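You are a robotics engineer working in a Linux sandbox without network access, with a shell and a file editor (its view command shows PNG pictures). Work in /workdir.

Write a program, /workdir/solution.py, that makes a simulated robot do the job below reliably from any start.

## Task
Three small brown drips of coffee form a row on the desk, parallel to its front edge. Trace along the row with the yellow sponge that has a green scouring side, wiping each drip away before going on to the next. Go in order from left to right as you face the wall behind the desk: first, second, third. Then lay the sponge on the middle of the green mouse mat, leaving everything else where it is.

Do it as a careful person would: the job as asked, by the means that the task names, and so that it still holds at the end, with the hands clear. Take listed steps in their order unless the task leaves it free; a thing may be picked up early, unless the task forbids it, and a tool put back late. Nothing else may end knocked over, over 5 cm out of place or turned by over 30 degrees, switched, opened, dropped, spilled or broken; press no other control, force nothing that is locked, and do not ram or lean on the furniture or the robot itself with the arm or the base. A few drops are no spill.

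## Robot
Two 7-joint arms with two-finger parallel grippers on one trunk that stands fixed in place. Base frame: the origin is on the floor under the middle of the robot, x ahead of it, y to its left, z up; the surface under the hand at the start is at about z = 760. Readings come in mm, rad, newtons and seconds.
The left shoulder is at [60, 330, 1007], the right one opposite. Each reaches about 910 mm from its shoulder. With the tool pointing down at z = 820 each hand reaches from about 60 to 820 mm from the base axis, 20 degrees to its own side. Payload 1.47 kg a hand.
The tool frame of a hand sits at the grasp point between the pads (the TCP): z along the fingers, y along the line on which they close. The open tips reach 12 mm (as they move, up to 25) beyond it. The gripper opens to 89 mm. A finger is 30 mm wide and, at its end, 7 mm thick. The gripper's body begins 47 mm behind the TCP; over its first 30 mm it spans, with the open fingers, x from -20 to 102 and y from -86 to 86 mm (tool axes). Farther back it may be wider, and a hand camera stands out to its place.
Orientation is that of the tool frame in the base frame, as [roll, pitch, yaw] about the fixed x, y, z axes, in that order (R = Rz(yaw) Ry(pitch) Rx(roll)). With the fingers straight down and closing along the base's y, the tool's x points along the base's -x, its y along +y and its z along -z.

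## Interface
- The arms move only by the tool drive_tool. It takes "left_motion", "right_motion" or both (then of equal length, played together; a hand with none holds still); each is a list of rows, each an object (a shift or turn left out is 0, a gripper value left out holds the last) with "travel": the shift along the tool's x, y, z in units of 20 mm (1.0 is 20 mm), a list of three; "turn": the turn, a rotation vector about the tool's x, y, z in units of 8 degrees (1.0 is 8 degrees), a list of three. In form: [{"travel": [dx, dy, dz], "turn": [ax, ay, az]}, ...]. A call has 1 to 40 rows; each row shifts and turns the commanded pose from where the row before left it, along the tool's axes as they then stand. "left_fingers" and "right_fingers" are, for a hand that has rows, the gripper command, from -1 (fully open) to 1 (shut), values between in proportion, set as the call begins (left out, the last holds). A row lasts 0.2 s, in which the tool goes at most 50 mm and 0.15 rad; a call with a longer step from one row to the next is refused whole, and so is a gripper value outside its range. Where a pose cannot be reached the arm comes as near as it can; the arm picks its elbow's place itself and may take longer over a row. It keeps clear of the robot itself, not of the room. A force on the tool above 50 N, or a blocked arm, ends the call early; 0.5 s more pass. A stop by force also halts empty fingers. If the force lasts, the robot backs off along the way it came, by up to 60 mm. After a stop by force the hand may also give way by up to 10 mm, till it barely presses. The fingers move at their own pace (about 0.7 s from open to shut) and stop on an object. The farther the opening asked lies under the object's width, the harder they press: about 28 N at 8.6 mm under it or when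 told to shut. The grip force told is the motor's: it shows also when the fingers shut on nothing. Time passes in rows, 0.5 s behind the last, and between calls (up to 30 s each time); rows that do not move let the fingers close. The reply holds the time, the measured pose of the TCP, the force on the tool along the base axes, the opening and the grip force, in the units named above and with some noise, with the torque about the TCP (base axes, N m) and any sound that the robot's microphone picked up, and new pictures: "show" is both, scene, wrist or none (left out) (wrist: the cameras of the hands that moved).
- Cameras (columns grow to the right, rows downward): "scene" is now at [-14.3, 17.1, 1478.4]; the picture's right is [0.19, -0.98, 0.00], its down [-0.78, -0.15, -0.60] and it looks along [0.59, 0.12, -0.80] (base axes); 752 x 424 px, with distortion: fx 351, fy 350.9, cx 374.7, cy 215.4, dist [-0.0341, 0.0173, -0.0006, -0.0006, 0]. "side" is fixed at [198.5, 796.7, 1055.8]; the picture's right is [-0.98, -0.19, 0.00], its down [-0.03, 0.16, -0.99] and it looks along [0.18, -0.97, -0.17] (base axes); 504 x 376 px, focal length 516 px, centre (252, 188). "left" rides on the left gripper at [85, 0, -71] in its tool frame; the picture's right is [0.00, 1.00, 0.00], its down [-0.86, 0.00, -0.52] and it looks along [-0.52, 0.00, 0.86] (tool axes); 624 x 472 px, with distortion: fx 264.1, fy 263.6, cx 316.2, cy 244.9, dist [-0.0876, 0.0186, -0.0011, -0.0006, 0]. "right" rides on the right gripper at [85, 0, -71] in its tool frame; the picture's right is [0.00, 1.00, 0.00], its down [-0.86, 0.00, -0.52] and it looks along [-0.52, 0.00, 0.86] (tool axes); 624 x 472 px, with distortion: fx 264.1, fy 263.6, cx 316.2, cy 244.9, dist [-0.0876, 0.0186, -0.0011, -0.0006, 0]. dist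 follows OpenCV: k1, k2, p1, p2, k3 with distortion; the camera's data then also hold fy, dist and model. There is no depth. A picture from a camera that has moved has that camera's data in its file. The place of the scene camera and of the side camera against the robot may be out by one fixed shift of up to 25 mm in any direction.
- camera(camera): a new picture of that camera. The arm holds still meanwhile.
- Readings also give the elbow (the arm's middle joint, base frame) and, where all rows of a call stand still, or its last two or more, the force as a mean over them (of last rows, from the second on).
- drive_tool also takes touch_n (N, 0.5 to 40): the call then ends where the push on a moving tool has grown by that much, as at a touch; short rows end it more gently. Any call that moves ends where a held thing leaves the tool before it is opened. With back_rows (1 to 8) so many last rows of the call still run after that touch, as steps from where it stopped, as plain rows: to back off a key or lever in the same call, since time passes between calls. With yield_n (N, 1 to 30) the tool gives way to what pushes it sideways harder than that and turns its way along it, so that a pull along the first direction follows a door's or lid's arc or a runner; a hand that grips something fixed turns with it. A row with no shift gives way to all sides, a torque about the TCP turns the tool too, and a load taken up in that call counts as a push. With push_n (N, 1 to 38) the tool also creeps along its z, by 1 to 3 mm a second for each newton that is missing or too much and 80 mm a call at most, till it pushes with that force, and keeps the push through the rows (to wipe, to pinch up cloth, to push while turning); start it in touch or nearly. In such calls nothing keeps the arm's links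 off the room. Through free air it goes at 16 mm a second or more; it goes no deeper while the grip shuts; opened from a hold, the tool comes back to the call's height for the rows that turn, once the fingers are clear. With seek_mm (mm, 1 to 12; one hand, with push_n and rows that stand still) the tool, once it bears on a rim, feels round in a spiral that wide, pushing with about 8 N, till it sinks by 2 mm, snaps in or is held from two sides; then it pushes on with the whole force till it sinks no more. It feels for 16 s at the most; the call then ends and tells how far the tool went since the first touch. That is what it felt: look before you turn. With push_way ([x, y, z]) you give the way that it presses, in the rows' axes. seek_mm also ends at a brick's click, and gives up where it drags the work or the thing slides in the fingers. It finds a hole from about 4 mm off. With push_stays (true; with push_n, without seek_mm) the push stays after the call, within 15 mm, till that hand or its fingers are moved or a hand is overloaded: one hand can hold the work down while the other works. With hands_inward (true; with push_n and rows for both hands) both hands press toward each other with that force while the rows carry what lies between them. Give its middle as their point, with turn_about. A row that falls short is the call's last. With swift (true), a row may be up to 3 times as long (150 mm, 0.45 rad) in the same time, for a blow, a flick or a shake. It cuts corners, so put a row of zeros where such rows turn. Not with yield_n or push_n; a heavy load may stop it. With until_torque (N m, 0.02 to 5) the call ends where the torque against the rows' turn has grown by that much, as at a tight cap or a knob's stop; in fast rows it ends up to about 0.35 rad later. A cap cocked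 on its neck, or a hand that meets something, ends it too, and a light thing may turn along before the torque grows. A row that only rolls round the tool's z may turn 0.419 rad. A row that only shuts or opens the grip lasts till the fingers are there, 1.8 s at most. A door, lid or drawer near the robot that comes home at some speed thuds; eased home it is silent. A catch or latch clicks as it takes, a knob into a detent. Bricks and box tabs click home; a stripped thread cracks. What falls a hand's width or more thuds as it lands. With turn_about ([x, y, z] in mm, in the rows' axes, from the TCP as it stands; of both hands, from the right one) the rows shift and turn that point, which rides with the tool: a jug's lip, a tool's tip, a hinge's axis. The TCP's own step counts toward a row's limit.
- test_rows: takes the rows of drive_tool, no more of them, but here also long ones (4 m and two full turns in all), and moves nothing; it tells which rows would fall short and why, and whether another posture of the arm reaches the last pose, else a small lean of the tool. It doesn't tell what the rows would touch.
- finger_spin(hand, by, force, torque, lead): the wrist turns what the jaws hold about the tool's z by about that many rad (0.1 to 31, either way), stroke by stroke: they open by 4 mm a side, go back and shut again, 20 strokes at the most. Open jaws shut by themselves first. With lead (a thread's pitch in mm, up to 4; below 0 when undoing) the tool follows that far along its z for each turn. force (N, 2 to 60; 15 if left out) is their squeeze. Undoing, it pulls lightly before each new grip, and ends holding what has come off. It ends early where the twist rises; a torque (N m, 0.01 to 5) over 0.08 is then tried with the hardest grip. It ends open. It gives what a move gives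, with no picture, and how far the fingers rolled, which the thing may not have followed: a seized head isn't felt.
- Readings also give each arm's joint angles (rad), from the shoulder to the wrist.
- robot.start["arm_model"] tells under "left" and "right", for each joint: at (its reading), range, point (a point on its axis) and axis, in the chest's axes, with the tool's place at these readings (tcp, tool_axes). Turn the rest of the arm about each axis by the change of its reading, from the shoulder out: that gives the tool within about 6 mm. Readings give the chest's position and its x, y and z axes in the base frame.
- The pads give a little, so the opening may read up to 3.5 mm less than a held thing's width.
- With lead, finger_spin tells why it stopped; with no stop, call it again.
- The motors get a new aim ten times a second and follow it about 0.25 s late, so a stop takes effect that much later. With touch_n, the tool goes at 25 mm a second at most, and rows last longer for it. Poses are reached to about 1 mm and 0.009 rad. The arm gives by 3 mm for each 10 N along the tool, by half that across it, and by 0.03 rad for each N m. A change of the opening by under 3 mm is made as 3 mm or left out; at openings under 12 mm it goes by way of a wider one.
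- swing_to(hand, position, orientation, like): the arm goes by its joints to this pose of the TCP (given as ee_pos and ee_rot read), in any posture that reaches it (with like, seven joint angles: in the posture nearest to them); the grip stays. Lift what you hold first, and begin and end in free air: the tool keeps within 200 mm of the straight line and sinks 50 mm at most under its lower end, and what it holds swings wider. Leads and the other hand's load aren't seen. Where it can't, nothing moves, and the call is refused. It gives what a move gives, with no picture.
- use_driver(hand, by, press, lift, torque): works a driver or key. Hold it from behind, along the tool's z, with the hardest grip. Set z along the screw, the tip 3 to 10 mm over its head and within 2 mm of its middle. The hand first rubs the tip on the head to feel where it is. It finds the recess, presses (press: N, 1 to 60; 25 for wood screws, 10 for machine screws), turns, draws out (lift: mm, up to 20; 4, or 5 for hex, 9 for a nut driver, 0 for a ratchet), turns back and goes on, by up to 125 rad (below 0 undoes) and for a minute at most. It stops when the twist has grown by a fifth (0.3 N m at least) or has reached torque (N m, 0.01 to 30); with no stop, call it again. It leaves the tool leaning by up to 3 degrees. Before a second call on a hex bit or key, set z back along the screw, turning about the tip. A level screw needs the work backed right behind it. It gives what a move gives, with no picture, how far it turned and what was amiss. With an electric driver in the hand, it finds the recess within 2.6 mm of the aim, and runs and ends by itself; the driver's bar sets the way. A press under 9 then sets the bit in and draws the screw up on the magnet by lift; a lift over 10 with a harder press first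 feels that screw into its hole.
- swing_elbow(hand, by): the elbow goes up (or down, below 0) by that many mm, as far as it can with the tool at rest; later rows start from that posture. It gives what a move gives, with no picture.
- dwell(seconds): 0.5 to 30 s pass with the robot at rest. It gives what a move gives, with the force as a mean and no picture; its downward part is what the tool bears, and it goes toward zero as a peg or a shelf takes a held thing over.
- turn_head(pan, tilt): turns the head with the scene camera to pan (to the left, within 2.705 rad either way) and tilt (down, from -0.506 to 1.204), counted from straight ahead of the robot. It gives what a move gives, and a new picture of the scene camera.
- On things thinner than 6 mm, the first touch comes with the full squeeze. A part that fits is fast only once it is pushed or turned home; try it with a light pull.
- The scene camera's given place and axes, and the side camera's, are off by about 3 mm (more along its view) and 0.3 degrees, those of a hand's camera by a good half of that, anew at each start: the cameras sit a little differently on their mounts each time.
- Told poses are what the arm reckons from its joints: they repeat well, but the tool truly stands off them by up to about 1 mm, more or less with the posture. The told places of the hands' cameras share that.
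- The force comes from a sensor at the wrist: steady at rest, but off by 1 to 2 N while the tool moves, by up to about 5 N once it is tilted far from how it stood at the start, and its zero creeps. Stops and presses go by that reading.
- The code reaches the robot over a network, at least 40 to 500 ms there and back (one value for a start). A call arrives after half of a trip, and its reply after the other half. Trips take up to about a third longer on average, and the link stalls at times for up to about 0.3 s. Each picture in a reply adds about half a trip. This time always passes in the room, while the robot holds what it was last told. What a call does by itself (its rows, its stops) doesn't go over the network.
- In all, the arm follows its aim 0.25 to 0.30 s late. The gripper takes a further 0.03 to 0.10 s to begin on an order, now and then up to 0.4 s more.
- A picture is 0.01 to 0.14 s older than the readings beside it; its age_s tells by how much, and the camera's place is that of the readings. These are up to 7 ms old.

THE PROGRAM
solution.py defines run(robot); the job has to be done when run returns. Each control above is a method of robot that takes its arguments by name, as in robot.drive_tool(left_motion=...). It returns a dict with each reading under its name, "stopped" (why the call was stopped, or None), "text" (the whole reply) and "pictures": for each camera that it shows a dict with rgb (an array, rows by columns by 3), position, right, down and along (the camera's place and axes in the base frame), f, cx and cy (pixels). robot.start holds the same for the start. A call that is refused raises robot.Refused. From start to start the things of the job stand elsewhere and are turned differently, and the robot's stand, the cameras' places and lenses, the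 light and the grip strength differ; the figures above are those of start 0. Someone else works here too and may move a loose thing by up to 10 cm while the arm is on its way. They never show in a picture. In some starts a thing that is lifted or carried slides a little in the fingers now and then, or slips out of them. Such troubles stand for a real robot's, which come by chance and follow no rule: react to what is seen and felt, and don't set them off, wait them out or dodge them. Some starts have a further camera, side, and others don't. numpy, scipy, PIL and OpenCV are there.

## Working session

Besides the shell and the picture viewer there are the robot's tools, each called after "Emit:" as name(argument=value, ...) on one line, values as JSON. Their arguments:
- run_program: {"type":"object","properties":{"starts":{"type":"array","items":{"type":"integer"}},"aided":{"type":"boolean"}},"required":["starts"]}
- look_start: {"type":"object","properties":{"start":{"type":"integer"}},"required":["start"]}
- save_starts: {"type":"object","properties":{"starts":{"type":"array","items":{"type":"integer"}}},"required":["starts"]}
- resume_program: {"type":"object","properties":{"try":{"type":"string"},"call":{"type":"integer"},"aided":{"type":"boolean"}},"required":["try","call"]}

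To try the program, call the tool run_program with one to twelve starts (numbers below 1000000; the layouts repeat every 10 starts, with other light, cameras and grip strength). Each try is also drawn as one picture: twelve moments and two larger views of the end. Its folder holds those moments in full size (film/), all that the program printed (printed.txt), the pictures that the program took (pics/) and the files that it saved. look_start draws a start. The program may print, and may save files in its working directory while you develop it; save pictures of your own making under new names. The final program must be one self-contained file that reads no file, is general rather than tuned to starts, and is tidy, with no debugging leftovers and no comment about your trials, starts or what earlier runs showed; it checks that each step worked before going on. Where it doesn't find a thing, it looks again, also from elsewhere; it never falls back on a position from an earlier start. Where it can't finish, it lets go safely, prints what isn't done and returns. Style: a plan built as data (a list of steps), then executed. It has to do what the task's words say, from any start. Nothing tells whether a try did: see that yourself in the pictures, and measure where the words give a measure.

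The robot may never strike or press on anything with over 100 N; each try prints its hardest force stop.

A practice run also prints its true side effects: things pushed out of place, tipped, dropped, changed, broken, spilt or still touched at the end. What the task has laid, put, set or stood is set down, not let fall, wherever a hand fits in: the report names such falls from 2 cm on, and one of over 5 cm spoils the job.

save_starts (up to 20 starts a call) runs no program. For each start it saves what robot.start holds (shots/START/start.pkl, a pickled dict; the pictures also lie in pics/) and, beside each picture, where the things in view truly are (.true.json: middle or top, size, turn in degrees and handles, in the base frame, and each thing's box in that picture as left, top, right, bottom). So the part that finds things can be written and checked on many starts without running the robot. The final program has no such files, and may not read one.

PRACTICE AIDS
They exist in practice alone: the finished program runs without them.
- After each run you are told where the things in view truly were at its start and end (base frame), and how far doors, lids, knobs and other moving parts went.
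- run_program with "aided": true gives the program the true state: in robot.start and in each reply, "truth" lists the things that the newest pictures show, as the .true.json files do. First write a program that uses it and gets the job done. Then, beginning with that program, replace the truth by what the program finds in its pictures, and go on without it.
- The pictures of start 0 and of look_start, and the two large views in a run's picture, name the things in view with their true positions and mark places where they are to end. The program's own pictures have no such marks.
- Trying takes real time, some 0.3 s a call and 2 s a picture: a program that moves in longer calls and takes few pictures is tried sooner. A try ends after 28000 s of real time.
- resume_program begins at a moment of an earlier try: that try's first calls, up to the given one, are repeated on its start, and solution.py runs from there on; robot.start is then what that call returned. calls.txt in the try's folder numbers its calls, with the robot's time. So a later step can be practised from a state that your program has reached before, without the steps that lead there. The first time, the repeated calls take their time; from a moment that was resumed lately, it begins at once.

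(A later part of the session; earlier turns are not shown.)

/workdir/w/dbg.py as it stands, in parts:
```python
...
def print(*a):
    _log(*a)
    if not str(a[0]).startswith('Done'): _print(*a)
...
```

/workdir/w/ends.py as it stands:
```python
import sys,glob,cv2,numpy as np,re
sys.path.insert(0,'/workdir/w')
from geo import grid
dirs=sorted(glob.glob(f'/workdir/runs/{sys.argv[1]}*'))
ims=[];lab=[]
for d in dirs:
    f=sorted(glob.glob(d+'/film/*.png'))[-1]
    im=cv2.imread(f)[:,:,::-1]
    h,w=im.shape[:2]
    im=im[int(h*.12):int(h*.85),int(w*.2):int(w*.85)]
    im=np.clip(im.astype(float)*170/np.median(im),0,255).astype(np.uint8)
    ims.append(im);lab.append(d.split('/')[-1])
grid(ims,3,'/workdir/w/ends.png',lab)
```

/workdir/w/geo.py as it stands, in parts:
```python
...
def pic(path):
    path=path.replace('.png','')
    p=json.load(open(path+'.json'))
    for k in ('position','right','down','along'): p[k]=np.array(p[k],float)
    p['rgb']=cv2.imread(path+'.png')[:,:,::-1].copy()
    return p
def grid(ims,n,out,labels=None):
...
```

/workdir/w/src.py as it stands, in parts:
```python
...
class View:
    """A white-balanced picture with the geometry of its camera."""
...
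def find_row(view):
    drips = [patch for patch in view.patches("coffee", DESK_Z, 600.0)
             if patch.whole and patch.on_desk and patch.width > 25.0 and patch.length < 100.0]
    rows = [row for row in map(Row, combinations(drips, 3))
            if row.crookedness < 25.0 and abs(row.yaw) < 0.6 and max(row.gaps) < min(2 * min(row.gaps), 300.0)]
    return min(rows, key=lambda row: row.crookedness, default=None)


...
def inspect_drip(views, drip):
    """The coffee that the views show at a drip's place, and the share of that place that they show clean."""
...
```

Emit:
run_program(starts=[412870,90351,665012,238143,781934,15605,904726,357287,529468,846199])

```text
start 412870: the program ran to its end; ended at 94 s after 40 calls; force stops 0; side effects: none; picture: runs/025_start412870/film.png
truly, at the start (base frame, mm): sponge middle [333.0, -250.0, 776.0]; green mouse mat top [695.0, -110.0, 762.0], turned -90.0 degrees; silver bow hair clip middle [521.0, 183.0, 767.0], turned -33.0 degrees; cream spotted bow hair clip middle [513.0, 208.0, 772.0], turned -2.0 degrees; cream spotted bow hair clip jaw middle [510.0, 204.0, 767.0], turned to -0.0 degrees (shut 0.0, open 24.0); silver bow hair clip jaw middle [518.0, 184.0, 761.0], turned to -0.0 degrees (shut 0.0, open 24.0); white plush rabbit middle [565.0, 38.0, 777.0]; white plush rabbit hair clip middle [566.0, 37.0, 765.0], turned -22.0 degrees; pink flat hair clip jaw middle [582.0, 181.0, 772.0], turned to -0.0 degrees (shut 0.0, open 26.0); pink flat hair clip middle [575.0, 182.0, 766.0], turned 171.0 degrees; blue flat hair clip middle [573.0, 171.0, 761.0], turned -167.0 degrees; blue flat hair clip jaw middle [580.0, 173.0, 765.0], turned to -0.0 degrees (shut 0.0, open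 26.0); pink bear hair clip middle [541.0, 232.0, 768.0], turned -89.0 degrees; long pale pink hair clip middle [562.0, 212.0, 766.0], turned 1.0 degrees; long pale pink hair clip jaw middle [561.0, 212.0, 761.0], turned to -0.0 degrees (shut 0.0, open 24.0); lilac flower hair clip middle [591.0, 211.0, 773.0], turned 12.0 degrees
truly, at the end (base frame, mm): sponge middle [705.0, -105.0, 778.0]; green mouse mat top [695.0, -110.0, 762.0], turned -90.0 degrees; blue butterfly claw hair clip jaw middle [535.0, 522.0, 781.0], turned to -0.0 degrees (shut 0.0, open 52.0); pen pot middle [550.0, -640.0, 809.0], turned -90.0 degrees; blue butterfly claw hair clip middle [535.0, 522.0, 767.0], turned -115.0 degrees; black claw hair clip jaw middle [548.0, 444.0, 774.0], turned to -0.0 degrees (shut 0.0, open 52.0); black claw hair clip middle [546.0, 444.0, 765.0], turned -70.0 degrees; blue gift box lid middle [560.0, -378.0, 804.0], turned -82.0 degrees; blue bow hair clip middle [524.0, 374.0, 767.0], turned -32.0 degrees; spray bottle middle [520.0, -860.0, 895.0], turned 110.0 degrees; brown gift box middle [560.0, -378.0, 785.0], turned -82.0 degrees; clear shell hair clip middle [621.0, 506.0, 767.0], turned -98.0 degrees; beige bow hair clip middle [620.0, 464.0, 768.0], turned -104.0 degrees
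truly, parts that move: cream spotted bow hair clip jaw turns from 0 (shut) to 24 (open) degrees: -0 at the start, -0 to -0 on the way, -0 at the end; silver bow hair clip jaw turns from 0 (shut) to 24 (open) degrees: -0 at the start, -0 to -0 on the way, -0 at the end; pink flat hair clip jaw turns from 0 (shut) to 26 (open) degrees: -0 at the start, -0 to -0 on the way, -0 at the end; blue flat hair clip jaw turns from 0 (shut) to 26 (open) degrees: -0 at the start, -0 to -0 on the way, -0 at the end; long pale pink hair clip jaw turns from 0 (shut) to 24 (open) degrees: -0 at the start, -0 to -0 on the way, -0 at the end; black flat hair clip jaw turns from 0 (shut) to 26 (open) degrees: -0 at the start, -0 to -0 on the way, -0 at the end; yellow bow hair clip jaw turns from 0 (shut) to 24 (open) degrees: -0 at the start, -0 to -0 on the way, -0 at the end; blue star hair clip jaw turns from 0 (shut) to 24 (open) degrees: -0 at the start, -0 to -0 on the way, -0 at the end
Done: find the sponge, the drips and the mouse mat
Done: measure the mouse mat
Done: measure the drips
Done: take the sponge
Done: wipe the first drip away
Done: wipe the second drip away
Done: wipe the third drip away
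Done: lay the sponge on the middle of the mouse mat
Done: move the hands clear

start 90351: the program ran to its end; ended at 96 s after 40 calls; force stops 0; side effects: none; picture: runs/025_start90351/film.png
truly, at the start (base frame, mm): sponge middle [310.0, -265.0, 776.0]; green mouse mat top [695.0, -60.0, 762.0], turned -90.0 degrees; pink flat hair clip jaw middle [582.0, 231.0, 772.0], turned to -0.0 degrees (shut 0.0, open 26.0); silver bow hair clip middle [521.0, 233.0, 767.0], turned -33.0 degrees; blue flat hair clip jaw middle [581.0, 223.0, 765.0], turned to -0.0 degrees (shut 0.0, open 26.0); pink flat hair clip middle [575.0, 232.0, 766.0], turned 171.0 degrees; cream spotted bow hair clip middle [513.0, 258.0, 772.0], turned -2.0 degrees; blue flat hair clip middle [573.0, 221.0, 761.0], turned -167.0 degrees; lilac flower hair clip middle [591.0, 261.0, 773.0], turned 12.0 degrees; silver bow hair clip jaw middle [518.0, 234.0, 761.0], turned to -0.0 degrees (shut 0.0, open 24.0); cream spotted bow hair clip jaw middle [510.0, 253.0, 767.0], turned to -0.0 degrees (shut 0.0, open 24.0); white plush rabbit middle [565.0, 88.0, 777.0]; long pale pink hair clip middle [562.0, 262.0, 766.0], turned 1.0 degrees; lilac flower hair clip jaw middle [590.0, 261.0, 767.0], turned to -0.0 degrees (shut 0.0, open 24.0); pink bear hair clip middle [541.0, 282.0, 768.0], turned -89.0 degrees; long pale pink hair clip jaw middle [561.0, 262.0, 761.0], turned to -0.0 degrees (shut 0.0, open 24.0)
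truly, at the end (base frame, mm): sponge middle [704.0, -57.0, 778.0]; green mouse mat top [695.0, -60.0, 762.0], turned -90.0 degrees; pen pot middle [550.0, -590.0, 809.0], turned -90.0 degrees; blue butterfly claw hair clip jaw middle [536.0, 572.0, 781.0], turned to -0.0 degrees (shut 0.0, open 52.0); blue butterfly claw hair clip middle [536.0, 572.0, 767.0], turned -115.0 degrees; black claw hair clip jaw middle [548.0, 494.0, 774.0], turned to -0.0 degrees (shut 0.0, open 52.0); black claw hair clip middle [546.0, 494.0, 765.0], turned -70.0 degrees; spray bottle middle [520.0, -810.0, 895.0], turned 110.0 degrees; blue bow hair clip middle [524.0, 423.0, 767.0], turned -32.0 degrees; blue bow hair clip jaw middle [525.0, 425.0, 761.0], turned to -0.0 degrees (shut 0.0, open 24.0); blue gift box lid middle [560.0, -328.0, 804.0], turned -82.0 degrees; clear shell hair clip middle [621.0, 556.0, 767.0], turned -98.0 degrees; beige bow hair clip middle [620.0, 514.0, 768.0], turned -104.0 degrees; yellow bow hair clip jaw middle [583.0, 391.0, 770.0], turned to -0.0 degrees (shut 0.0, open 24.0); yellow bow hair clip middle [583.0, 392.0, 764.0], turned -24.0 degrees; desk fan vanes middle [717.0, -720.0, 1025.0], turned to 0.0 degrees (shut 0.0, open 180.0)
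truly, parts that move: pink flat hair clip jaw turns from 0 (shut) to 26 (open) degrees: -0 at the start, -0 to -0 on the way, -0 at the end; blue flat hair clip jaw turns from 0 (shut) to 26 (open) degrees: -0 at the start, -0 to -0 on the way, -0 at the end; silver bow hair clip jaw turns from 0 (shut) to 24 (open) degrees: -0 at the start, -0 to -0 on the way, -0 at the end; cream spotted bow hair clip jaw turns from 0 (shut) to 24 (open) degrees: -0 at the start, -0 to -0 on the way, -0 at the end; lilac flower hair clip jaw turns from 0 (shut) to 24 (open) degrees: -0 at the start, -0 to -0 on the way, -0 at the end; long pale pink hair clip jaw turns from 0 (shut) to 24 (open) degrees: -0 at the start, -0 to -0 on the way, -0 at the end; black flat hair clip jaw turns from 0 (shut) to 26 (open) degrees: -0 at the start, -0 to -0 on the way, -0 at the end; blue butterfly claw hair clip jaw turns from 0 (shut) to 52 (open) degrees: -0 at the start, -0 to -0 on the way, -0 at the end
Done: find the sponge, the drips and the mouse mat
Done: measure the mouse mat
Done: measure the drips
Done: take the sponge
Done: wipe the first drip away
Done: wipe the second drip away
Done: wipe the third drip away
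Done: lay the sponge on the middle of the mouse mat
Done: move the hands clear

start 665012: the program ran to its end; ended at 101 s after 40 calls; force stops 0; side effects: none; picture: runs/025_start665012/film.png
truly, at the start (base frame, mm): sponge middle [424.0, -174.0, 776.0]; green mouse mat top [695.0, -60.0, 762.0], turned -90.0 degrees; cotton bud tub lid middle [658.0, -250.0, 845.0], turned -155.0 degrees; blue gift box lid middle [560.0, -328.0, 804.0], turned -82.0 degrees; cotton bud tub middle [658.0, -250.0, 804.0], turned -155.0 degrees; cream spotted bow hair clip middle [513.0, 258.0, 772.0], turned -2.0 degrees; silver bow hair clip middle [521.0, 233.0, 767.0], turned -33.0 degrees; brown gift box middle [560.0, -328.0, 785.0], turned -82.0 degrees; cream spotted bow hair clip jaw middle [510.0, 254.0, 767.0], turned to -0.0 degrees (shut 0.0, open 24.0); silver bow hair clip jaw middle [518.0, 234.0, 761.0], turned to -0.0 degrees (shut 0.0, open 24.0); white plush rabbit middle [565.0, 88.0, 777.0]; pink bear hair clip middle [541.0, 282.0, 768.0], turned -89.0 degrees; white plush rabbit hair clip middle [566.0, 87.0, 765.0], turned -22.0 degrees; long pale pink hair clip middle [562.0, 262.0, 766.0], turned 1.0 degrees; pink flat hair clip jaw middle [582.0, 231.0, 772.0], turned to -0.0 degrees (shut 0.0, open 26.0); pink flat hair clip middle [575.0, 232.0, 766.0], turned 171.0 degrees
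truly, at the end (base frame, mm): sponge middle [703.0, -52.0, 778.0]; green mouse mat top [695.0, -60.0, 762.0], turned -90.0 degrees; pen pot middle [550.0, -590.0, 809.0], turned -90.0 degrees; blue butterfly claw hair clip jaw middle [535.0, 572.0, 781.0], turned to -0.0 degrees (shut 0.0, open 52.0); blue butterfly claw hair clip middle [535.0, 572.0, 767.0], turned -115.0 degrees; black claw hair clip jaw middle [548.0, 494.0, 774.0], turned to -0.0 degrees (shut 0.0, open 52.0); spray bottle middle [520.0, -810.0, 895.0], turned 110.0 degrees; black claw hair clip middle [546.0, 494.0, 765.0], turned -70.0 degrees; blue bow hair clip middle [524.0, 424.0, 767.0], turned -32.0 degrees; blue gift box lid middle [560.0, -328.0, 804.0], turned -82.0 degrees; clear shell hair clip middle [621.0, 556.0, 767.0], turned -98.0 degrees; beige bow hair clip middle [620.0, 514.0, 768.0], turned -104.0 degrees; yellow bow hair clip jaw middle [583.0, 391.0, 770.0], turned to -0.0 degrees (shut 0.0, open 24.0); yellow bow hair clip middle [583.0, 392.0, 764.0], turned -24.0 degrees; desk fan vanes middle [717.0, -719.0, 1025.0], turned to 0.0 degrees (shut 0.0, open 180.0); brown gift box middle [560.0, -328.0, 785.0], turned -82.0 degrees
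truly, parts that move: cream spotted bow hair clip jaw turns from 0 (shut) to 24 (open) degrees: -0 at the start, -0 to -0 on the way, -0 at the end; silver bow hair clip jaw turns from 0 (shut) to 24 (open) degrees: -0 at the start, -0 to -0 on the way, -0 at the end; pink flat hair clip jaw turns from 0 (shut) to 26 (open) degrees: -0 at the start, -0 to -0 on the way, -0 at the end; blue flat hair clip jaw turns from 0 (shut) to 26 (open) degrees: -0 at the start, -0 to -0 on the way, -0 at the end; long pale pink hair clip jaw turns from 0 (shut) to 24 (open) degrees: -0 at the start, -0 to -0 on the way, -0 at the end; black flat hair clip jaw turns from 0 (shut) to 26 (open) degrees: -0 at the start, -0 to -0 on the way, -0 at the end; blue star hair clip jaw turns from 0 (shut) to 24 (open) degrees: -0 at the start, -0 to -0 on the way, -0 at the end; blue butterfly claw hair clip jaw turns from 0 (shut) to 52 (open) degrees: -0 at the start, -0 to -0 on the way, -0 at the end
Done: find the sponge, the drips and the mouse mat
Done: measure the mouse mat
Done: measure the drips
Done: take the sponge
Done: wipe the first drip away
Done: wipe the second drip away
Done: wipe the third drip away
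Done: lay the sponge on the middle of the mouse mat
Done: move the hands clear

start 238143: the program ran to its end; ended at 106 s after 40 calls; force stops 0; side effects: none; picture: runs/025_start238143/film.png
truly, at the start (base frame, mm): sponge middle [282.0, -280.0, 776.0]; green mouse mat top [695.0, -60.0, 762.0], turned -90.0 degrees; cotton bud tub lid middle [658.0, -250.0, 845.0], turned -155.0 degrees; blue gift box lid middle [560.0, -328.0, 804.0], turned -82.0 degrees; cotton bud tub middle [658.0, -250.0, 804.0], turned -155.0 degrees; brown gift box middle [560.0, -328.0, 785.0], turned -82.0 degrees; red sweet tin lid middle [758.0, -240.0, 849.0], turned -145.0 degrees; cream spotted bow hair clip middle [513.0, 258.0, 772.0], turned -2.0 degrees; silver bow hair clip middle [521.0, 233.0, 767.0], turned -33.0 degrees; cream spotted bow hair clip jaw middle [510.0, 253.0, 767.0], turned to -0.0 degrees (shut 0.0, open 24.0); stapler arm middle [705.0, -377.0, 801.0], turned to -0.0 degrees (shut 0.0, open 9.0); pink bear hair clip middle [541.0, 282.0, 768.0], turned -89.0 degrees; pink flat hair clip jaw middle [582.0, 231.0, 772.0], turned to -0.0 degrees (shut 0.0, open 26.0); long pale pink hair clip middle [562.0, 262.0, 766.0], turned 1.0 degrees; pink flat hair clip middle [575.0, 232.0, 766.0], turned 171.0 degrees; blue flat hair clip jaw middle [581.0, 223.0, 765.0], turned to -0.0 degrees (shut 0.0, open 26.0)
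truly, at the end (base frame, mm): sponge middle [706.0, -53.0, 778.0]; green mouse mat top [695.0, -60.0, 762.0], turned -90.0 degrees; pen pot middle [550.0, -590.0, 809.0], turned -90.0 degrees; blue butterfly claw hair clip jaw middle [536.0, 572.0, 781.0], turned to -0.0 degrees (shut 0.0, open 52.0); blue butterfly claw hair clip middle [536.0, 572.0, 767.0], turned -115.0 degrees; black claw hair clip jaw middle [548.0, 494.0, 774.0], turned to -0.0 degrees (shut 0.0, open 52.0); spray bottle middle [520.0, -810.0, 895.0], turned 110.0 degrees; black claw hair clip middle [546.0, 494.0, 765.0], turned -70.0 degrees; blue bow hair clip middle [524.0, 423.0, 767.0], turned -32.0 degrees; blue bow hair clip jaw middle [525.0, 425.0, 761.0], turned to -0.0 degrees (shut 0.0, open 24.0); blue gift box lid middle [560.0, -328.0, 804.0], turned -82.0 degrees; clear shell hair clip middle [621.0, 556.0, 767.0], turned -98.0 degrees; beige bow hair clip middle [620.0, 514.0, 768.0], turned -104.0 degrees; yellow bow hair clip jaw middle [583.0, 391.0, 770.0], turned to -0.0 degrees (shut 0.0, open 24.0); yellow bow hair clip middle [583.0, 392.0, 764.0], turned -24.0 degrees; desk fan vanes middle [717.0, -720.0, 1025.0], turned to 0.0 degrees (shut 0.0, open 180.0)
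truly, parts that move: cream spotted bow hair clip jaw turns from 0 (shut) to 24 (open) degrees: -0 at the start, -0 to -0 on the way, -0 at the end; stapler arm turns from 0 (shut) to 9 (open) degrees: -0 at the start, -0 to -0 on the way, -0 at the end; pink flat hair clip jaw turns from 0 (shut) to 26 (open) degrees: -0 at the start, -0 to -0 on the way, -0 at the end; blue flat hair clip jaw turns from 0 (shut) to 26 (open) degrees: -0 at the start, -0 to -0 on the way, -0 at the end; long pale pink hair clip jaw turns from 0 (shut) to 24 (open) degrees: -0 at the start, -0 to -0 on the way, -0 at the end; lilac flower hair clip jaw turns from 0 (shut) to 24 (open) degrees: -0 at the start, -0 to -0 on the way, -0 at the end; black flat hair clip jaw turns from 0 (shut) to 26 (open) degrees: -0 at the start, -0 to -0 on the way, -0 at the end; blue star hair clip jaw turns from 0 (shut) to 24 (open) degrees: -0 at the start, -0 to -0 on the way, -0 at the end
Done: find the sponge, the drips and the mouse mat
Done: measure the mouse mat
Done: measure the drips
Done: take the sponge
Done: wipe the first drip away
Done: wipe the second drip away
Done: wipe the third drip away
Done: lay the sponge on the middle of the mouse mat
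Done: move the hands clear

start 781934: the program ran to its end; ended at 93 s after 40 calls; force stops 0; side effects: none; picture: runs/025_start781934/film.png
truly, at the start (base frame, mm): sponge middle [424.0, -119.0, 776.0]; green mouse mat top [695.0, -60.0, 762.0], turned -90.0 degrees; cream spotted bow hair clip middle [513.0, 258.0, 772.0], turned -2.0 degrees; cream spotted bow hair clip jaw middle [510.0, 253.0, 767.0], turned to -0.0 degrees (shut 0.0, open 24.0); silver bow hair clip middle [521.0, 233.0, 767.0], turned -33.0 degrees; pink bear hair clip middle [541.0, 282.0, 768.0], turned -89.0 degrees; silver bow hair clip jaw middle [518.0, 234.0, 761.0], turned to -0.0 degrees (shut 0.0, open 24.0); long pale pink hair clip middle [562.0, 262.0, 766.0], turned 1.0 degrees; black flat hair clip jaw middle [584.0, 306.0, 776.0], turned to -0.0 degrees (shut 0.0, open 26.0); lilac flower hair clip middle [591.0, 261.0, 773.0], turned 12.0 degrees; blue star hair clip middle [577.0, 289.0, 767.0], turned -99.0 degrees; long pale pink hair clip jaw middle [561.0, 262.0, 761.0], turned to -0.0 degrees (shut 0.0, open 24.0); pink flat hair clip jaw middle [582.0, 231.0, 772.0], turned to -0.0 degrees (shut 0.0, open 26.0); black flat hair clip middle [590.0, 302.0, 771.0], turned -38.0 degrees; pink flat hair clip middle [575.0, 232.0, 766.0], turned 171.0 degrees; blue star hair clip jaw middle [576.0, 289.0, 761.0], turned to -0.0 degrees (shut 0.0, open 24.0)
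truly, at the end (base frame, mm): sponge middle [705.0, -56.0, 778.0]; green mouse mat top [695.0, -60.0, 762.0], turned -90.0 degrees; pen pot middle [550.0, -590.0, 809.0], turned -90.0 degrees; blue butterfly claw hair clip jaw middle [536.0, 572.0, 781.0], turned to -0.0 degrees (shut 0.0, open 52.0); blue butterfly claw hair clip middle [536.0, 572.0, 767.0], turned -115.0 degrees; black claw hair clip jaw middle [548.0, 494.0, 774.0], turned to -0.0 degrees (shut 0.0, open 52.0); spray bottle middle [520.0, -810.0, 895.0], turned 110.0 degrees; black claw hair clip middle [546.0, 494.0, 765.0], turned -70.0 degrees; blue bow hair clip middle [524.0, 423.0, 767.0], turned -32.0 degrees; blue gift box lid middle [560.0, -328.0, 804.0], turned -82.0 degrees; clear shell hair clip middle [621.0, 556.0, 767.0], turned -98.0 degrees; beige bow hair clip middle [620.0, 514.0, 768.0], turned -104.0 degrees; yellow bow hair clip jaw middle [583.0, 391.0, 770.0], turned to -0.0 degrees (shut 0.0, open 24.0); yellow bow hair clip middle [583.0, 392.0, 764.0], turned -24.0 degrees; desk fan vanes middle [717.0, -720.0, 1025.0], turned to 0.0 degrees (shut 0.0, open 180.0); brown gift box middle [560.0, -328.0, 785.0], turned -82.0 degrees
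truly, parts that move: cream spotted bow hair clip jaw turns from 0 (shut) to 24 (open) degrees: -0 at the start, -0 to -0 on the way, -0 at the end; silver bow hair clip jaw turns from 0 (shut) to 24 (open) degrees: -0 at the start, -0 to -0 on the way, -0 at the end; black flat hair clip jaw turns from 0 (shut) to 26 (open) degrees: -0 at the start, -0 to -0 on the way, -0 at the end; long pale pink hair clip jaw turns from 0 (shut) to 24 (open) degrees: -0 at the start, -0 to -0 on the way, -0 at the end; pink flat hair clip jaw turns from 0 (shut) to 26 (open) degrees: -0 at the start, -0 to -0 on the way, -0 at the end; blue star hair clip jaw turns from 0 (shut) to 24 (open) degrees: -0 at the start, -0 to -0 on the way, -0 at the end; blue butterfly claw hair clip jaw turns from 0 (shut) to 52 (open) degrees: -0 at the start, -0 to -0 on the way, -0 at the end; black claw hair clip jaw turns from 0 (shut) to 52 (open) degrees: -0 at the start, -0 to -0 on the way, -0 at the end
Done: find the sponge, the drips and the mouse mat
Done: measure the mouse mat
Done: measure the drips
Done: take the sponge
Done: wipe the first drip away
Done: wipe the second drip away
Done: wipe the third drip away
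Done: lay the sponge on the middle of the mouse mat
Done: move the hands clear

start 15605: the program ran to its end; ended at 93 s after 40 calls; force stops 0; side effects: none; picture: runs/025_start15605/film.png
truly, at the start (base frame, mm): sponge middle [394.0, -189.0, 776.0]; green mouse mat top [695.0, -60.0, 762.0], turned -90.0 degrees; lilac flower hair clip middle [591.0, 261.0, 773.0], turned 12.0 degrees; pink flat hair clip jaw middle [582.0, 231.0, 772.0], turned to -0.0 degrees (shut 0.0, open 26.0); black flat hair clip jaw middle [584.0, 306.0, 776.0], turned to -0.0 degrees (shut 0.0, open 26.0); lilac flower hair clip jaw middle [590.0, 261.0, 767.0], turned to -0.0 degrees (shut 0.0, open 24.0); black flat hair clip middle [590.0, 302.0, 771.0], turned -38.0 degrees; pink flat hair clip middle [575.0, 232.0, 766.0], turned 171.0 degrees; frosted flat hair clip jaw middle [610.0, 283.0, 765.0], turned to -0.0 degrees (shut 0.0, open 26.0); blue star hair clip middle [577.0, 289.0, 767.0], turned -99.0 degrees; blue flat hair clip jaw middle [581.0, 223.0, 765.0], turned to -0.0 degrees (shut 0.0, open 26.0); long pale pink hair clip middle [562.0, 262.0, 766.0], turned 1.0 degrees; frosted flat hair clip middle [607.0, 275.0, 761.0], turned -109.0 degrees; pink bear hair clip middle [541.0, 282.0, 768.0], turned -89.0 degrees; blue flat hair clip middle [573.0, 221.0, 761.0], turned -167.0 degrees; long pale pink hair clip jaw middle [561.0, 262.0, 761.0], turned to -0.0 degrees (shut 0.0, open 24.0)
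truly, at the end (base frame, mm): sponge middle [705.0, -53.0, 778.0]; green mouse mat top [695.0, -60.0, 762.0], turned -90.0 degrees; pen pot middle [550.0, -590.0, 809.0], turned -90.0 degrees; blue butterfly claw hair clip jaw middle [536.0, 572.0, 781.0], turned to -0.0 degrees (shut 0.0, open 52.0); blue butterfly claw hair clip middle [536.0, 572.0, 767.0], turned -115.0 degrees; black claw hair clip jaw middle [548.0, 494.0, 774.0], turned to -0.0 degrees (shut 0.0, open 52.0); black claw hair clip middle [546.0, 494.0, 765.0], turned -70.0 degrees; spray bottle middle [520.0, -810.0, 895.0], turned 110.0 degrees; blue bow hair clip middle [524.0, 423.0, 767.0], turned -32.0 degrees; blue bow hair clip jaw middle [525.0, 425.0, 761.0], turned to -0.0 degrees (shut 0.0, open 24.0); blue gift box lid middle [560.0, -328.0, 804.0], turned -82.0 degrees; clear shell hair clip middle [621.0, 556.0, 767.0], turned -98.0 degrees; beige bow hair clip middle [620.0, 514.0, 768.0], turned -104.0 degrees; yellow bow hair clip jaw middle [583.0, 391.0, 770.0], turned to -0.0 degrees (shut 0.0, open 24.0); yellow bow hair clip middle [583.0, 392.0, 764.0], turned -24.0 degrees; desk fan vanes middle [717.0, -720.0, 1025.0], turned to 0.0 degrees (shut 0.0, open 180.0)
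truly, parts that move: pink flat hair clip jaw turns from 0 (shut) to 26 (open) degrees: -0 at the start, -0 to -0 on the way, -0 at the end; black flat hair clip jaw turns from 0 (shut) to 26 (open) degrees: -0 at the start, -0 to -0 on the way, -0 at the end; lilac flower hair clip jaw turns from 0 (shut) to 24 (open) degrees: -0 at the start, -0 to -0 on the way, -0 at the end; frosted flat hair clip jaw turns from 0 (shut) to 26 (open) degrees: -0 at the start, -0 to -0 on the way, -0 at the end; blue flat hair clip jaw turns from 0 (shut) to 26 (open) degrees: -0 at the start, -0 to -0 on the way, -0 at the end; long pale pink hair clip jaw turns from 0 (shut) to 24 (open) degrees: -0 at the start, -0 to -0 on the way, -0 at the end; cream spotted bow hair clip jaw turns from 0 (shut) to 24 (open) degrees: -0 at the start, -0 to -0 on the way, -0 at the end; silver bow hair clip jaw turns from 0 (shut) to 24 (open) degrees: -0 at the start, -0 to -0 on the way, -0 at the end
Done: find the sponge, the drips and the mouse mat
Done: measure the mouse mat
Done: measure the drips
Done: take the sponge
Done: wipe the first drip away
Done: wipe the second drip away
Done: wipe the third drip away
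Done: lay the sponge on the middle of the mouse mat
Done: move the hands clear

start 904726: the program ran to its end; ended at 101 s after 41 calls; force stops 0; side effects: none; picture: runs/025_start904726/film.png
truly, at the start (base frame, mm): sponge middle [291.0, -344.0, 776.0]; green mouse mat top [695.0, -110.0, 762.0], turned -90.0 degrees; silver bow hair clip middle [521.0, 183.0, 767.0], turned -33.0 degrees; cream spotted bow hair clip middle [513.0, 208.0, 772.0], turned -2.0 degrees; cream spotted bow hair clip jaw middle [510.0, 203.0, 767.0], turned to -0.0 degrees (shut 0.0, open 24.0); silver bow hair clip jaw middle [518.0, 184.0, 761.0], turned to -0.0 degrees (shut 0.0, open 24.0); white plush rabbit middle [565.0, 38.0, 777.0]; pink bear hair clip middle [541.0, 232.0, 768.0], turned -89.0 degrees; pink flat hair clip jaw middle [582.0, 181.0, 772.0], turned to -0.0 degrees (shut 0.0, open 26.0); pink flat hair clip middle [575.0, 182.0, 766.0], turned 171.0 degrees; long pale pink hair clip middle [562.0, 212.0, 766.0], turned 1.0 degrees; blue flat hair clip jaw middle [581.0, 173.0, 765.0], turned to -0.0 degrees (shut 0.0, open 26.0); blue flat hair clip middle [573.0, 171.0, 761.0], turned -167.0 degrees; white plush rabbit hair clip middle [566.0, 37.0, 765.0], turned -22.0 degrees; pink bear hair clip jaw middle [541.0, 231.0, 761.0], turned to -0.0 degrees (shut 0.0, open 24.0); long pale pink hair clip jaw middle [561.0, 212.0, 761.0], turned to -0.0 degrees (shut 0.0, open 24.0)
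truly, at the end (base frame, mm): sponge middle [705.0, -106.0, 778.0]; green mouse mat top [695.0, -110.0, 762.0], turned -90.0 degrees; blue butterfly claw hair clip jaw middle [536.0, 522.0, 781.0], turned to -0.0 degrees (shut 0.0, open 52.0); pen pot middle [550.0, -640.0, 809.0], turned -90.0 degrees; blue butterfly claw hair clip middle [536.0, 522.0, 767.0], turned -115.0 degrees; black claw hair clip jaw middle [548.0, 444.0, 774.0], turned to -0.0 degrees (shut 0.0, open 52.0); black claw hair clip middle [546.0, 444.0, 765.0], turned -70.0 degrees; blue gift box lid middle [560.0, -378.0, 804.0], turned -82.0 degrees; blue bow hair clip middle [524.0, 373.0, 767.0], turned -32.0 degrees; spray bottle middle [520.0, -860.0, 895.0], turned 110.0 degrees; brown gift box middle [560.0, -378.0, 785.0], turned -82.0 degrees; clear shell hair clip middle [621.0, 506.0, 767.0], turned -98.0 degrees; beige bow hair clip middle [620.0, 464.0, 768.0], turned -104.0 degrees
truly, parts that move: cream spotted bow hair clip jaw turns from 0 (shut) to 24 (open) degrees: -0 at the start, -0 to -0 on the way, -0 at the end; silver bow hair clip jaw turns from 0 (shut) to 24 (open) degrees: -0 at the start, -0 to -0 on the way, -0 at the end; pink flat hair clip jaw turns from 0 (shut) to 26 (open) degrees: -0 at the start, -0 to -0 on the way, -0 at the end; blue flat hair clip jaw turns from 0 (shut) to 26 (open) degrees: -0 at the start, -0 to -0 on the way, -0 at the end; pink bear hair clip jaw turns from 0 (shut) to 24 (open) degrees: -0 at the start, -0 to -0 on the way, -0 at the end; long pale pink hair clip jaw turns from 0 (shut) to 24 (open) degrees: -0 at the start, -0 to -0 on the way, -0 at the end; black flat hair clip jaw turns from 0 (shut) to 26 (open) degrees: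 -0 at the start, -0 to -0 on the way, -0 at the end; yellow bow hair clip jaw turns from 0 (shut) to 24 (open) degrees: -0 at the start, -0 to -0 on the way, -0 at the end
Done: find the sponge, the drips and the mouse mat
Done: measure the mouse mat
Done: measure the drips
Done: take the sponge
Done: wipe the first drip away
Done: wipe the second drip away
Done: wipe the third drip away
Done: lay the sponge on the middle of the mouse mat
Done: move the hands clear

start 357287: the program ran to its end; ended at 106 s after 41 calls; force stops 0; side effects: none; picture: runs/025_start357287/film.png
truly, at the start (base frame, mm): sponge middle [407.0, -192.0, 776.0]; green mouse mat top [745.0, -60.0, 762.0], turned -90.0 degrees; cotton bud tub lid middle [708.0, -250.0, 845.0], turned -155.0 degrees; blue gift box lid middle [610.0, -328.0, 804.0], turned -82.0 degrees; brown gift box middle [610.0, -328.0, 785.0], turned -82.0 degrees; cotton bud tub middle [708.0, -250.0, 804.0], turned -155.0 degrees; cream spotted bow hair clip middle [563.0, 258.0, 772.0], turned -2.0 degrees; silver bow hair clip middle [571.0, 233.0, 767.0], turned -33.0 degrees; white plush rabbit middle [615.0, 88.0, 777.0]; cream spotted bow hair clip jaw middle [560.0, 253.0, 767.0], turned to -0.0 degrees (shut 0.0, open 24.0); silver bow hair clip jaw middle [568.0, 234.0, 761.0], turned to -0.0 degrees (shut 0.0, open 24.0); white plush rabbit hair clip middle [616.0, 87.0, 765.0], turned -22.0 degrees; pink bear hair clip middle [591.0, 282.0, 768.0], turned -89.0 degrees; long pale pink hair clip middle [612.0, 262.0, 766.0], turned 1.0 degrees; pink bear hair clip jaw middle [592.0, 281.0, 761.0], turned to -0.0 degrees (shut 0.0, open 24.0); pink flat hair clip jaw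 middle [632.0, 231.0, 772.0], turned to -0.0 degrees (shut 0.0, open 26.0)
truly, at the end (base frame, mm): sponge middle [755.0, -56.0, 778.0]; green mouse mat top [745.0, -60.0, 762.0], turned -90.0 degrees; pen pot middle [600.0, -590.0, 809.0], turned -90.0 degrees; blue butterfly claw hair clip jaw middle [586.0, 572.0, 781.0], turned to -0.0 degrees (shut 0.0, open 52.0); spray bottle trigger middle [582.0, -845.0, 985.0], turned to -0.0 degrees (shut 0.0, open 20.0); blue butterfly claw hair clip middle [586.0, 572.0, 767.0], turned -115.0 degrees; black claw hair clip jaw middle [598.0, 494.0, 774.0], turned to -0.0 degrees (shut 0.0, open 52.0); spray bottle middle [570.0, -810.0, 895.0], turned 110.0 degrees; blue bow hair clip middle [574.0, 423.0, 767.0], turned -32.0 degrees; black claw hair clip middle [596.0, 494.0, 765.0], turned -70.0 degrees
truly, parts that move: cream spotted bow hair clip jaw turns from 0 (shut) to 24 (open) degrees: -0 at the start, -0 to -0 on the way, -0 at the end; silver bow hair clip jaw turns from 0 (shut) to 24 (open) degrees: -0 at the start, -0 to -0 on the way, -0 at the end; pink bear hair clip jaw turns from 0 (shut) to 24 (open) degrees: -0 at the start, -0 to -0 on the way, -0 at the end; pink flat hair clip jaw turns from 0 (shut) to 26 (open) degrees: -0 at the start, -0 to -0 on the way, -0 at the end; blue flat hair clip jaw turns from 0 (shut) to 26 (open) degrees: -0 at the start, -0 to -0 on the way, -0 at the end; long pale pink hair clip jaw turns from 0 (shut) to 24 (open) degrees: -0 at the start, -0 to -0 on the way, -0 at the end; black flat hair clip jaw turns from 0 (shut) to 26 (open) degrees: -0 at the start, -0 to -0 on the way, -0 at the end; blue star hair clip jaw turns from 0 (shut) to 24 (open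) degrees: -0 at the start, -0 to -0 on the way, -0 at the end
Done: find the sponge, the drips and the mouse mat
Done: measure the mouse mat
Done: measure the drips
Done: take the sponge
Done: wipe the first drip away
Done: wipe the second drip away
Done: wipe the third drip away
Done: lay the sponge on the middle of the mouse mat
Done: move the hands clear

start 529468: the program ran to its end; ended at 102 s after 45 calls; force stops 0; side effects: none; picture: runs/025_start529468/film.png
truly, at the start (base frame, mm): sponge middle [390.0, -91.0, 776.0]; green mouse mat top [695.0, -10.0, 762.0], turned -90.0 degrees; cream spotted bow hair clip middle [513.0, 308.0, 772.0], turned -2.0 degrees; silver bow hair clip middle [521.0, 283.0, 767.0], turned -33.0 degrees; cream spotted bow hair clip jaw middle [510.0, 304.0, 767.0], turned to -0.0 degrees (shut 0.0, open 24.0); silver bow hair clip jaw middle [518.0, 284.0, 761.0], turned to -0.0 degrees (shut 0.0, open 24.0); pink bear hair clip middle [541.0, 332.0, 768.0], turned -89.0 degrees; long pale pink hair clip middle [562.0, 312.0, 766.0], turned 1.0 degrees; pink flat hair clip jaw middle [582.0, 281.0, 772.0], turned to -0.0 degrees (shut 0.0, open 26.0); long pale pink hair clip jaw middle [561.0, 312.0, 761.0], turned to -0.0 degrees (shut 0.0, open 24.0); pink flat hair clip middle [575.0, 282.0, 766.0], turned 171.0 degrees; blue flat hair clip middle [573.0, 271.0, 761.0], turned -167.0 degrees; blue flat hair clip jaw middle [580.0, 273.0, 765.0], turned to -0.0 degrees (shut 0.0, open 26.0); lilac flower hair clip middle [591.0, 311.0, 773.0], turned 12.0 degrees; blue star hair clip middle [577.0, 339.0, 767.0], turned -99.0 degrees; black flat hair clip jaw middle [584.0, 356.0, 776.0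], turned to -0.0 degrees (shut 0.0, open 26.0)
truly, at the end (base frame, mm): sponge middle [704.0, -1.0, 778.0]; green mouse mat top [695.0, -10.0, 762.0], turned -90.0 degrees; spray bottle trigger middle [533.0, -794.0, 985.0], turned to -0.0 degrees (shut 0.0, open 20.0); spray bottle middle [520.0, -760.0, 895.0], turned 110.0 degrees; pen pot middle [550.0, -540.0, 809.0], turned -90.0 degrees; blue butterfly claw hair clip jaw middle [535.0, 622.0, 781.0], turned to -0.0 degrees (shut 0.0, open 52.0); blue bow hair clip middle [524.0, 474.0, 767.0], turned -32.0 degrees; black claw hair clip jaw middle [548.0, 544.0, 774.0], turned to -0.0 degrees (shut 0.0, open 52.0); blue butterfly claw hair clip middle [535.0, 622.0, 767.0], turned -115.0 degrees; black claw hair clip middle [546.0, 544.0, 765.0], turned -70.0 degrees; yellow bow hair clip middle [583.0, 442.0, 764.0], turned -24.0 degrees; desk fan vanes middle [717.0, -669.0, 1025.0], turned to 0.0 degrees (shut 0.0, open 180.0); beige bow hair clip middle [620.0, 564.0, 768.0], turned -104.0 degrees; clear shell hair clip middle [621.0, 606.0, 767.0], turned -98.0 degrees; cream spotted bow hair clip middle [513.0, 308.0, 772.0], turned -2.0 degrees; pink bear hair clip middle [541.0, 332.0, 768.0], turned -89.0 degrees
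truly, parts that move: cream spotted bow hair clip jaw turns from 0 (shut) to 24 (open) degrees: -0 at the start, -0 to -0 on the way, -0 at the end; silver bow hair clip jaw turns from 0 (shut) to 24 (open) degrees: -0 at the start, -0 to -0 on the way, -0 at the end; pink flat hair clip jaw turns from 0 (shut) to 26 (open) degrees: -0 at the start, -0 to -0 on the way, -0 at the end; long pale pink hair clip jaw turns from 0 (shut) to 24 (open) degrees: -0 at the start, -0 to -0 on the way, -0 at the end; blue flat hair clip jaw turns from 0 (shut) to 26 (open) degrees: -0 at the start, -0 to -0 on the way, -0 at the end; black flat hair clip jaw turns from 0 (shut) to 26 (open) degrees: -0 at the start, -0 to -0 on the way, -0 at the end; blue butterfly claw hair clip jaw turns from 0 (shut) to 52 (open) degrees: -0 at the start, -0 to -0 on the way, -0 at the end; black claw hair clip jaw turns from 0 (shut) to 52 (open) degrees: -0 at the start, -0 to -0 on the way, -0 at the end
Done: find the sponge, the drips and the mouse mat
Done: measure the mouse mat
Done: measure the drips
Done: take the sponge
Done: wipe the first drip away
Done: wipe the second drip away
Done: wipe the third drip away
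Done: lay the sponge on the middle of the mouse mat
Done: move the hands clear

start 846199: the program ran to its end; ended at 94 s after 40 calls; force stops 0; side effects: none; picture: runs/025_start846199/film.png
truly, at the start (base frame, mm): sponge middle [236.0, -51.0, 776.0]; green mouse mat top [695.0, -60.0, 762.0], turned -90.0 degrees; cotton bud tub lid middle [658.0, -250.0, 845.0], turned -155.0 degrees; white plush rabbit middle [565.0, 88.0, 777.0]; blue gift box lid middle [560.0, -328.0, 804.0], turned -82.0 degrees; white plush rabbit hair clip middle [566.0, 87.0, 765.0], turned -22.0 degrees; white plush rabbit hair clip jaw middle [566.0, 87.0, 761.0], turned to -0.0 degrees (shut 0.0, open 24.0); cotton bud tub middle [658.0, -250.0, 804.0], turned -155.0 degrees; brown gift box middle [560.0, -328.0, 785.0], turned -82.0 degrees; cream spotted bow hair clip middle [513.0, 258.0, 772.0], turned -2.0 degrees; silver bow hair clip middle [521.0, 233.0, 767.0], turned -33.0 degrees; cream spotted bow hair clip jaw middle [510.0, 254.0, 767.0], turned to -0.0 degrees (shut 0.0, open 24.0); silver bow hair clip jaw middle [518.0, 234.0, 761.0], turned to -0.0 degrees (shut 0.0, open 24.0); pink bear hair clip middle [541.0, 282.0, 768.0], turned -89.0 degrees; pink plush hair clip jaw middle [656.0, 103.0, 794.0], turned to -0.0 degrees (shut 0.0, open 24.0); long pale pink hair clip middle [562.0, 262.0, 766.0], turned 1.0 degrees
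truly, at the end (base frame, mm): sponge middle [705.0, -50.0, 778.0]; green mouse mat top [695.0, -60.0, 762.0], turned -90.0 degrees; pen pot middle [550.0, -590.0, 809.0], turned -90.0 degrees; blue butterfly claw hair clip jaw middle [535.0, 572.0, 781.0], turned to -0.0 degrees (shut 0.0, open 52.0); spray bottle trigger middle [533.0, -844.0, 985.0], turned to -0.0 degrees (shut 0.0, open 20.0); blue butterfly claw hair clip middle [535.0, 572.0, 767.0], turned -115.0 degrees; black claw hair clip jaw middle [548.0, 494.0, 774.0], turned to -0.0 degrees (shut 0.0, open 52.0); spray bottle middle [520.0, -810.0, 895.0], turned 110.0 degrees; black claw hair clip middle [546.0, 494.0, 765.0], turned -70.0 degrees; blue bow hair clip middle [524.0, 424.0, 767.0], turned -32.0 degrees; blue gift box lid middle [560.0, -328.0, 804.0], turned -82.0 degrees; clear shell hair clip middle [621.0, 556.0, 767.0], turned -98.0 degrees; beige bow hair clip middle [620.0, 514.0, 768.0], turned -104.0 degrees; yellow bow hair clip jaw middle [583.0, 391.0, 770.0], turned to -0.0 degrees (shut 0.0, open 24.0); yellow bow hair clip middle [583.0, 392.0, 764.0], turned -24.0 degrees; desk fan vanes middle [717.0, -719.0, 1025.0], turned to 0.0 degrees (shut 0.0, open 180.0)
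truly, parts that move: white plush rabbit hair clip jaw turns from 0 (shut) to 24 (open) degrees: -0 at the start, -0 to -0 on the way, -0 at the end; cream spotted bow hair clip jaw turns from 0 (shut) to 24 (open) degrees: -0 at the start, -0 to -0 on the way, -0 at the end; silver bow hair clip jaw turns from 0 (shut) to 24 (open) degrees: -0 at the start, -0 to -0 on the way, -0 at the end; pink plush hair clip jaw turns from 0 (shut) to 24 (open) degrees: -0 at the start, -0 to -0 on the way, -0 at the end; pink flat hair clip jaw turns from 0 (shut) to 26 (open) degrees: -0 at the start, -0 to -0 on the way, -0 at the end; long pale pink hair clip jaw turns from 0 (shut) to 24 (open) degrees: -0 at the start, -0 to -0 on the way, -0 at the end; blue flat hair clip jaw turns from 0 (shut) to 26 (open) degrees: -0 at the start, -0 to -0 on the way, -0 at the end; black flat hair clip jaw turns from 0 (shut) to 26 (open) degrees: -0 at the start, -0 to -0 on the way, -0 at the end
Done: find the sponge, the drips and the mouse mat
Done: measure the mouse mat
Done: measure the drips
Done: take the sponge
Done: wipe the first drip away
Done: wipe the second drip away
Done: wipe the third drip away
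Done: lay the sponge on the middle of the mouse mat
Done: move the hands clear
```

```bash
cd /workdir && python w/ends.py 025; cd w; python - <<'E'
from geo import *
import sys; sys.path.insert(0,'/workdir/w')
import src
ends={412870:((705,-105),(695,-110)),90351:((704,-57),(695,-60)),665012:((703,-52),(695,-60)),238143:((706,-53),(695,-60)),781934:((705,-56),(695,-60)),15605:((705,-53),(695,-60)),904726:((705,-106),(695,-110)),357287:((755,-56),(745,-60)),529468:((704,-1),(695,-10)),846199:((705,-50),(695,-60))}
print({k:round(float(np.hypot(*np.subtract(*v))),1) for k,v in ends.items()})
tiles=[];labs=[]
for s in ends:
    d=f'../runs/025_start{s}/pics/'
    fs=[f for f in sorted(glob.glob(d+'*.png')) if not os.path.basename(f).startswith('000') and ('right' in f or 'left' in f)]
    row=src.find_row(src.View(pic(fs[1])))
    wipes=fs[5:12]
    c=row.centre
    out=[]
    for f in [fs[1]]+wipes:
        v=src.View(pic(f)); out.append('/'.join(str(len(src.inspect_drip([v],dr)[0])) for dr in row.drips))
    print(s,out)
    if s in (412870,529468,846199,357287):
        for f in [fs[1],wipes[0],wipes[2],wipes[4],wipes[6]]:
            tiles.append(cv2.resize(pic(f)['rgb'],None,fx=.45,fy=.45,interpolation=cv2.INTER_AREA)); labs.append(f'{s} {os.path.basename(f)[:5]}')
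grid(tiles,5,'t.png',labs)
E
rm -rf /workdir/__pycache__; md5sum /workdir/solution.py /workdir/runs/025_start412870/solution.py
```

```text
{412870: 11.2, 90351: 9.5, 665012: 11.3, 238143: 13.0, 781934: 10.8, 15605: 12.2, 904726: 10.8, 357287: 10.8, 529468: 12.7, 846199: 14.1}
412870 ['1119/1203/1073', '5792/330/0', '0/5155/0', '0/321/0', '0/0/5986', '0/0/226', '0/0/0', '0/0/0']
90351 ['1143/1240/1108', '6103/75/0', '0/5280/0', '0/10/0', '0/0/6565', '0/0/49', '0/0/0', '0/0/0']
665012 ['1119/1207/1093', '5826/666/0', '0/5002/0', '0/600/0', '0/0/6080', '0/0/324', '0/0/0', '0/0/0']
238143 ['1163/1245/1111', '6446/109/0', '0/5163/0', '0/32/0', '0/0/6517', '0/0/74', '0/0/0', '0/0/0']
781934 ['1127/1215/1091', '6040/82/0', '0/5090/0', '0/44/0', '0/0/6559', '0/0/59', '0/0/0', '0/0/0']
15605 ['1166/1242/1118', '6093/153/0', '0/5055/0', '0/105/0', '0/0/6149', '0/0/117', '0/0/0', '0/0/0']
904726 ['1146/1252/1112', '6153/96/0', '0/5279/0', '0/65/0', '0/0/6536', '0/0/71', '0/0/0', '0/0/0']
357287 ['1022/1113/1004', '6689/0/0', '0/5069/0', '0/0/0', '0/0/6570', '0/0/73', '0/0/0', '0/0/0']
529468 ['1144/1233/1116', '6204/248/0', '0/6173/0', '0/249/0', '0/0/6292', '0/0/92', '0/0/0', '0/0/0']
846199 ['1150/1243/1147', '6854/61/0', '0/5197/0', '0/8/0', '0/0/4659', '0/0/0', '0/0/0', '0/0/0']
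3bf2e9358cc7441b3fe12b468b62f8cc  /workdir/solution.py
3bf2e9358cc7441b3fe12b468b62f8cc  /workdir/runs/025_start412870/solution.py
```

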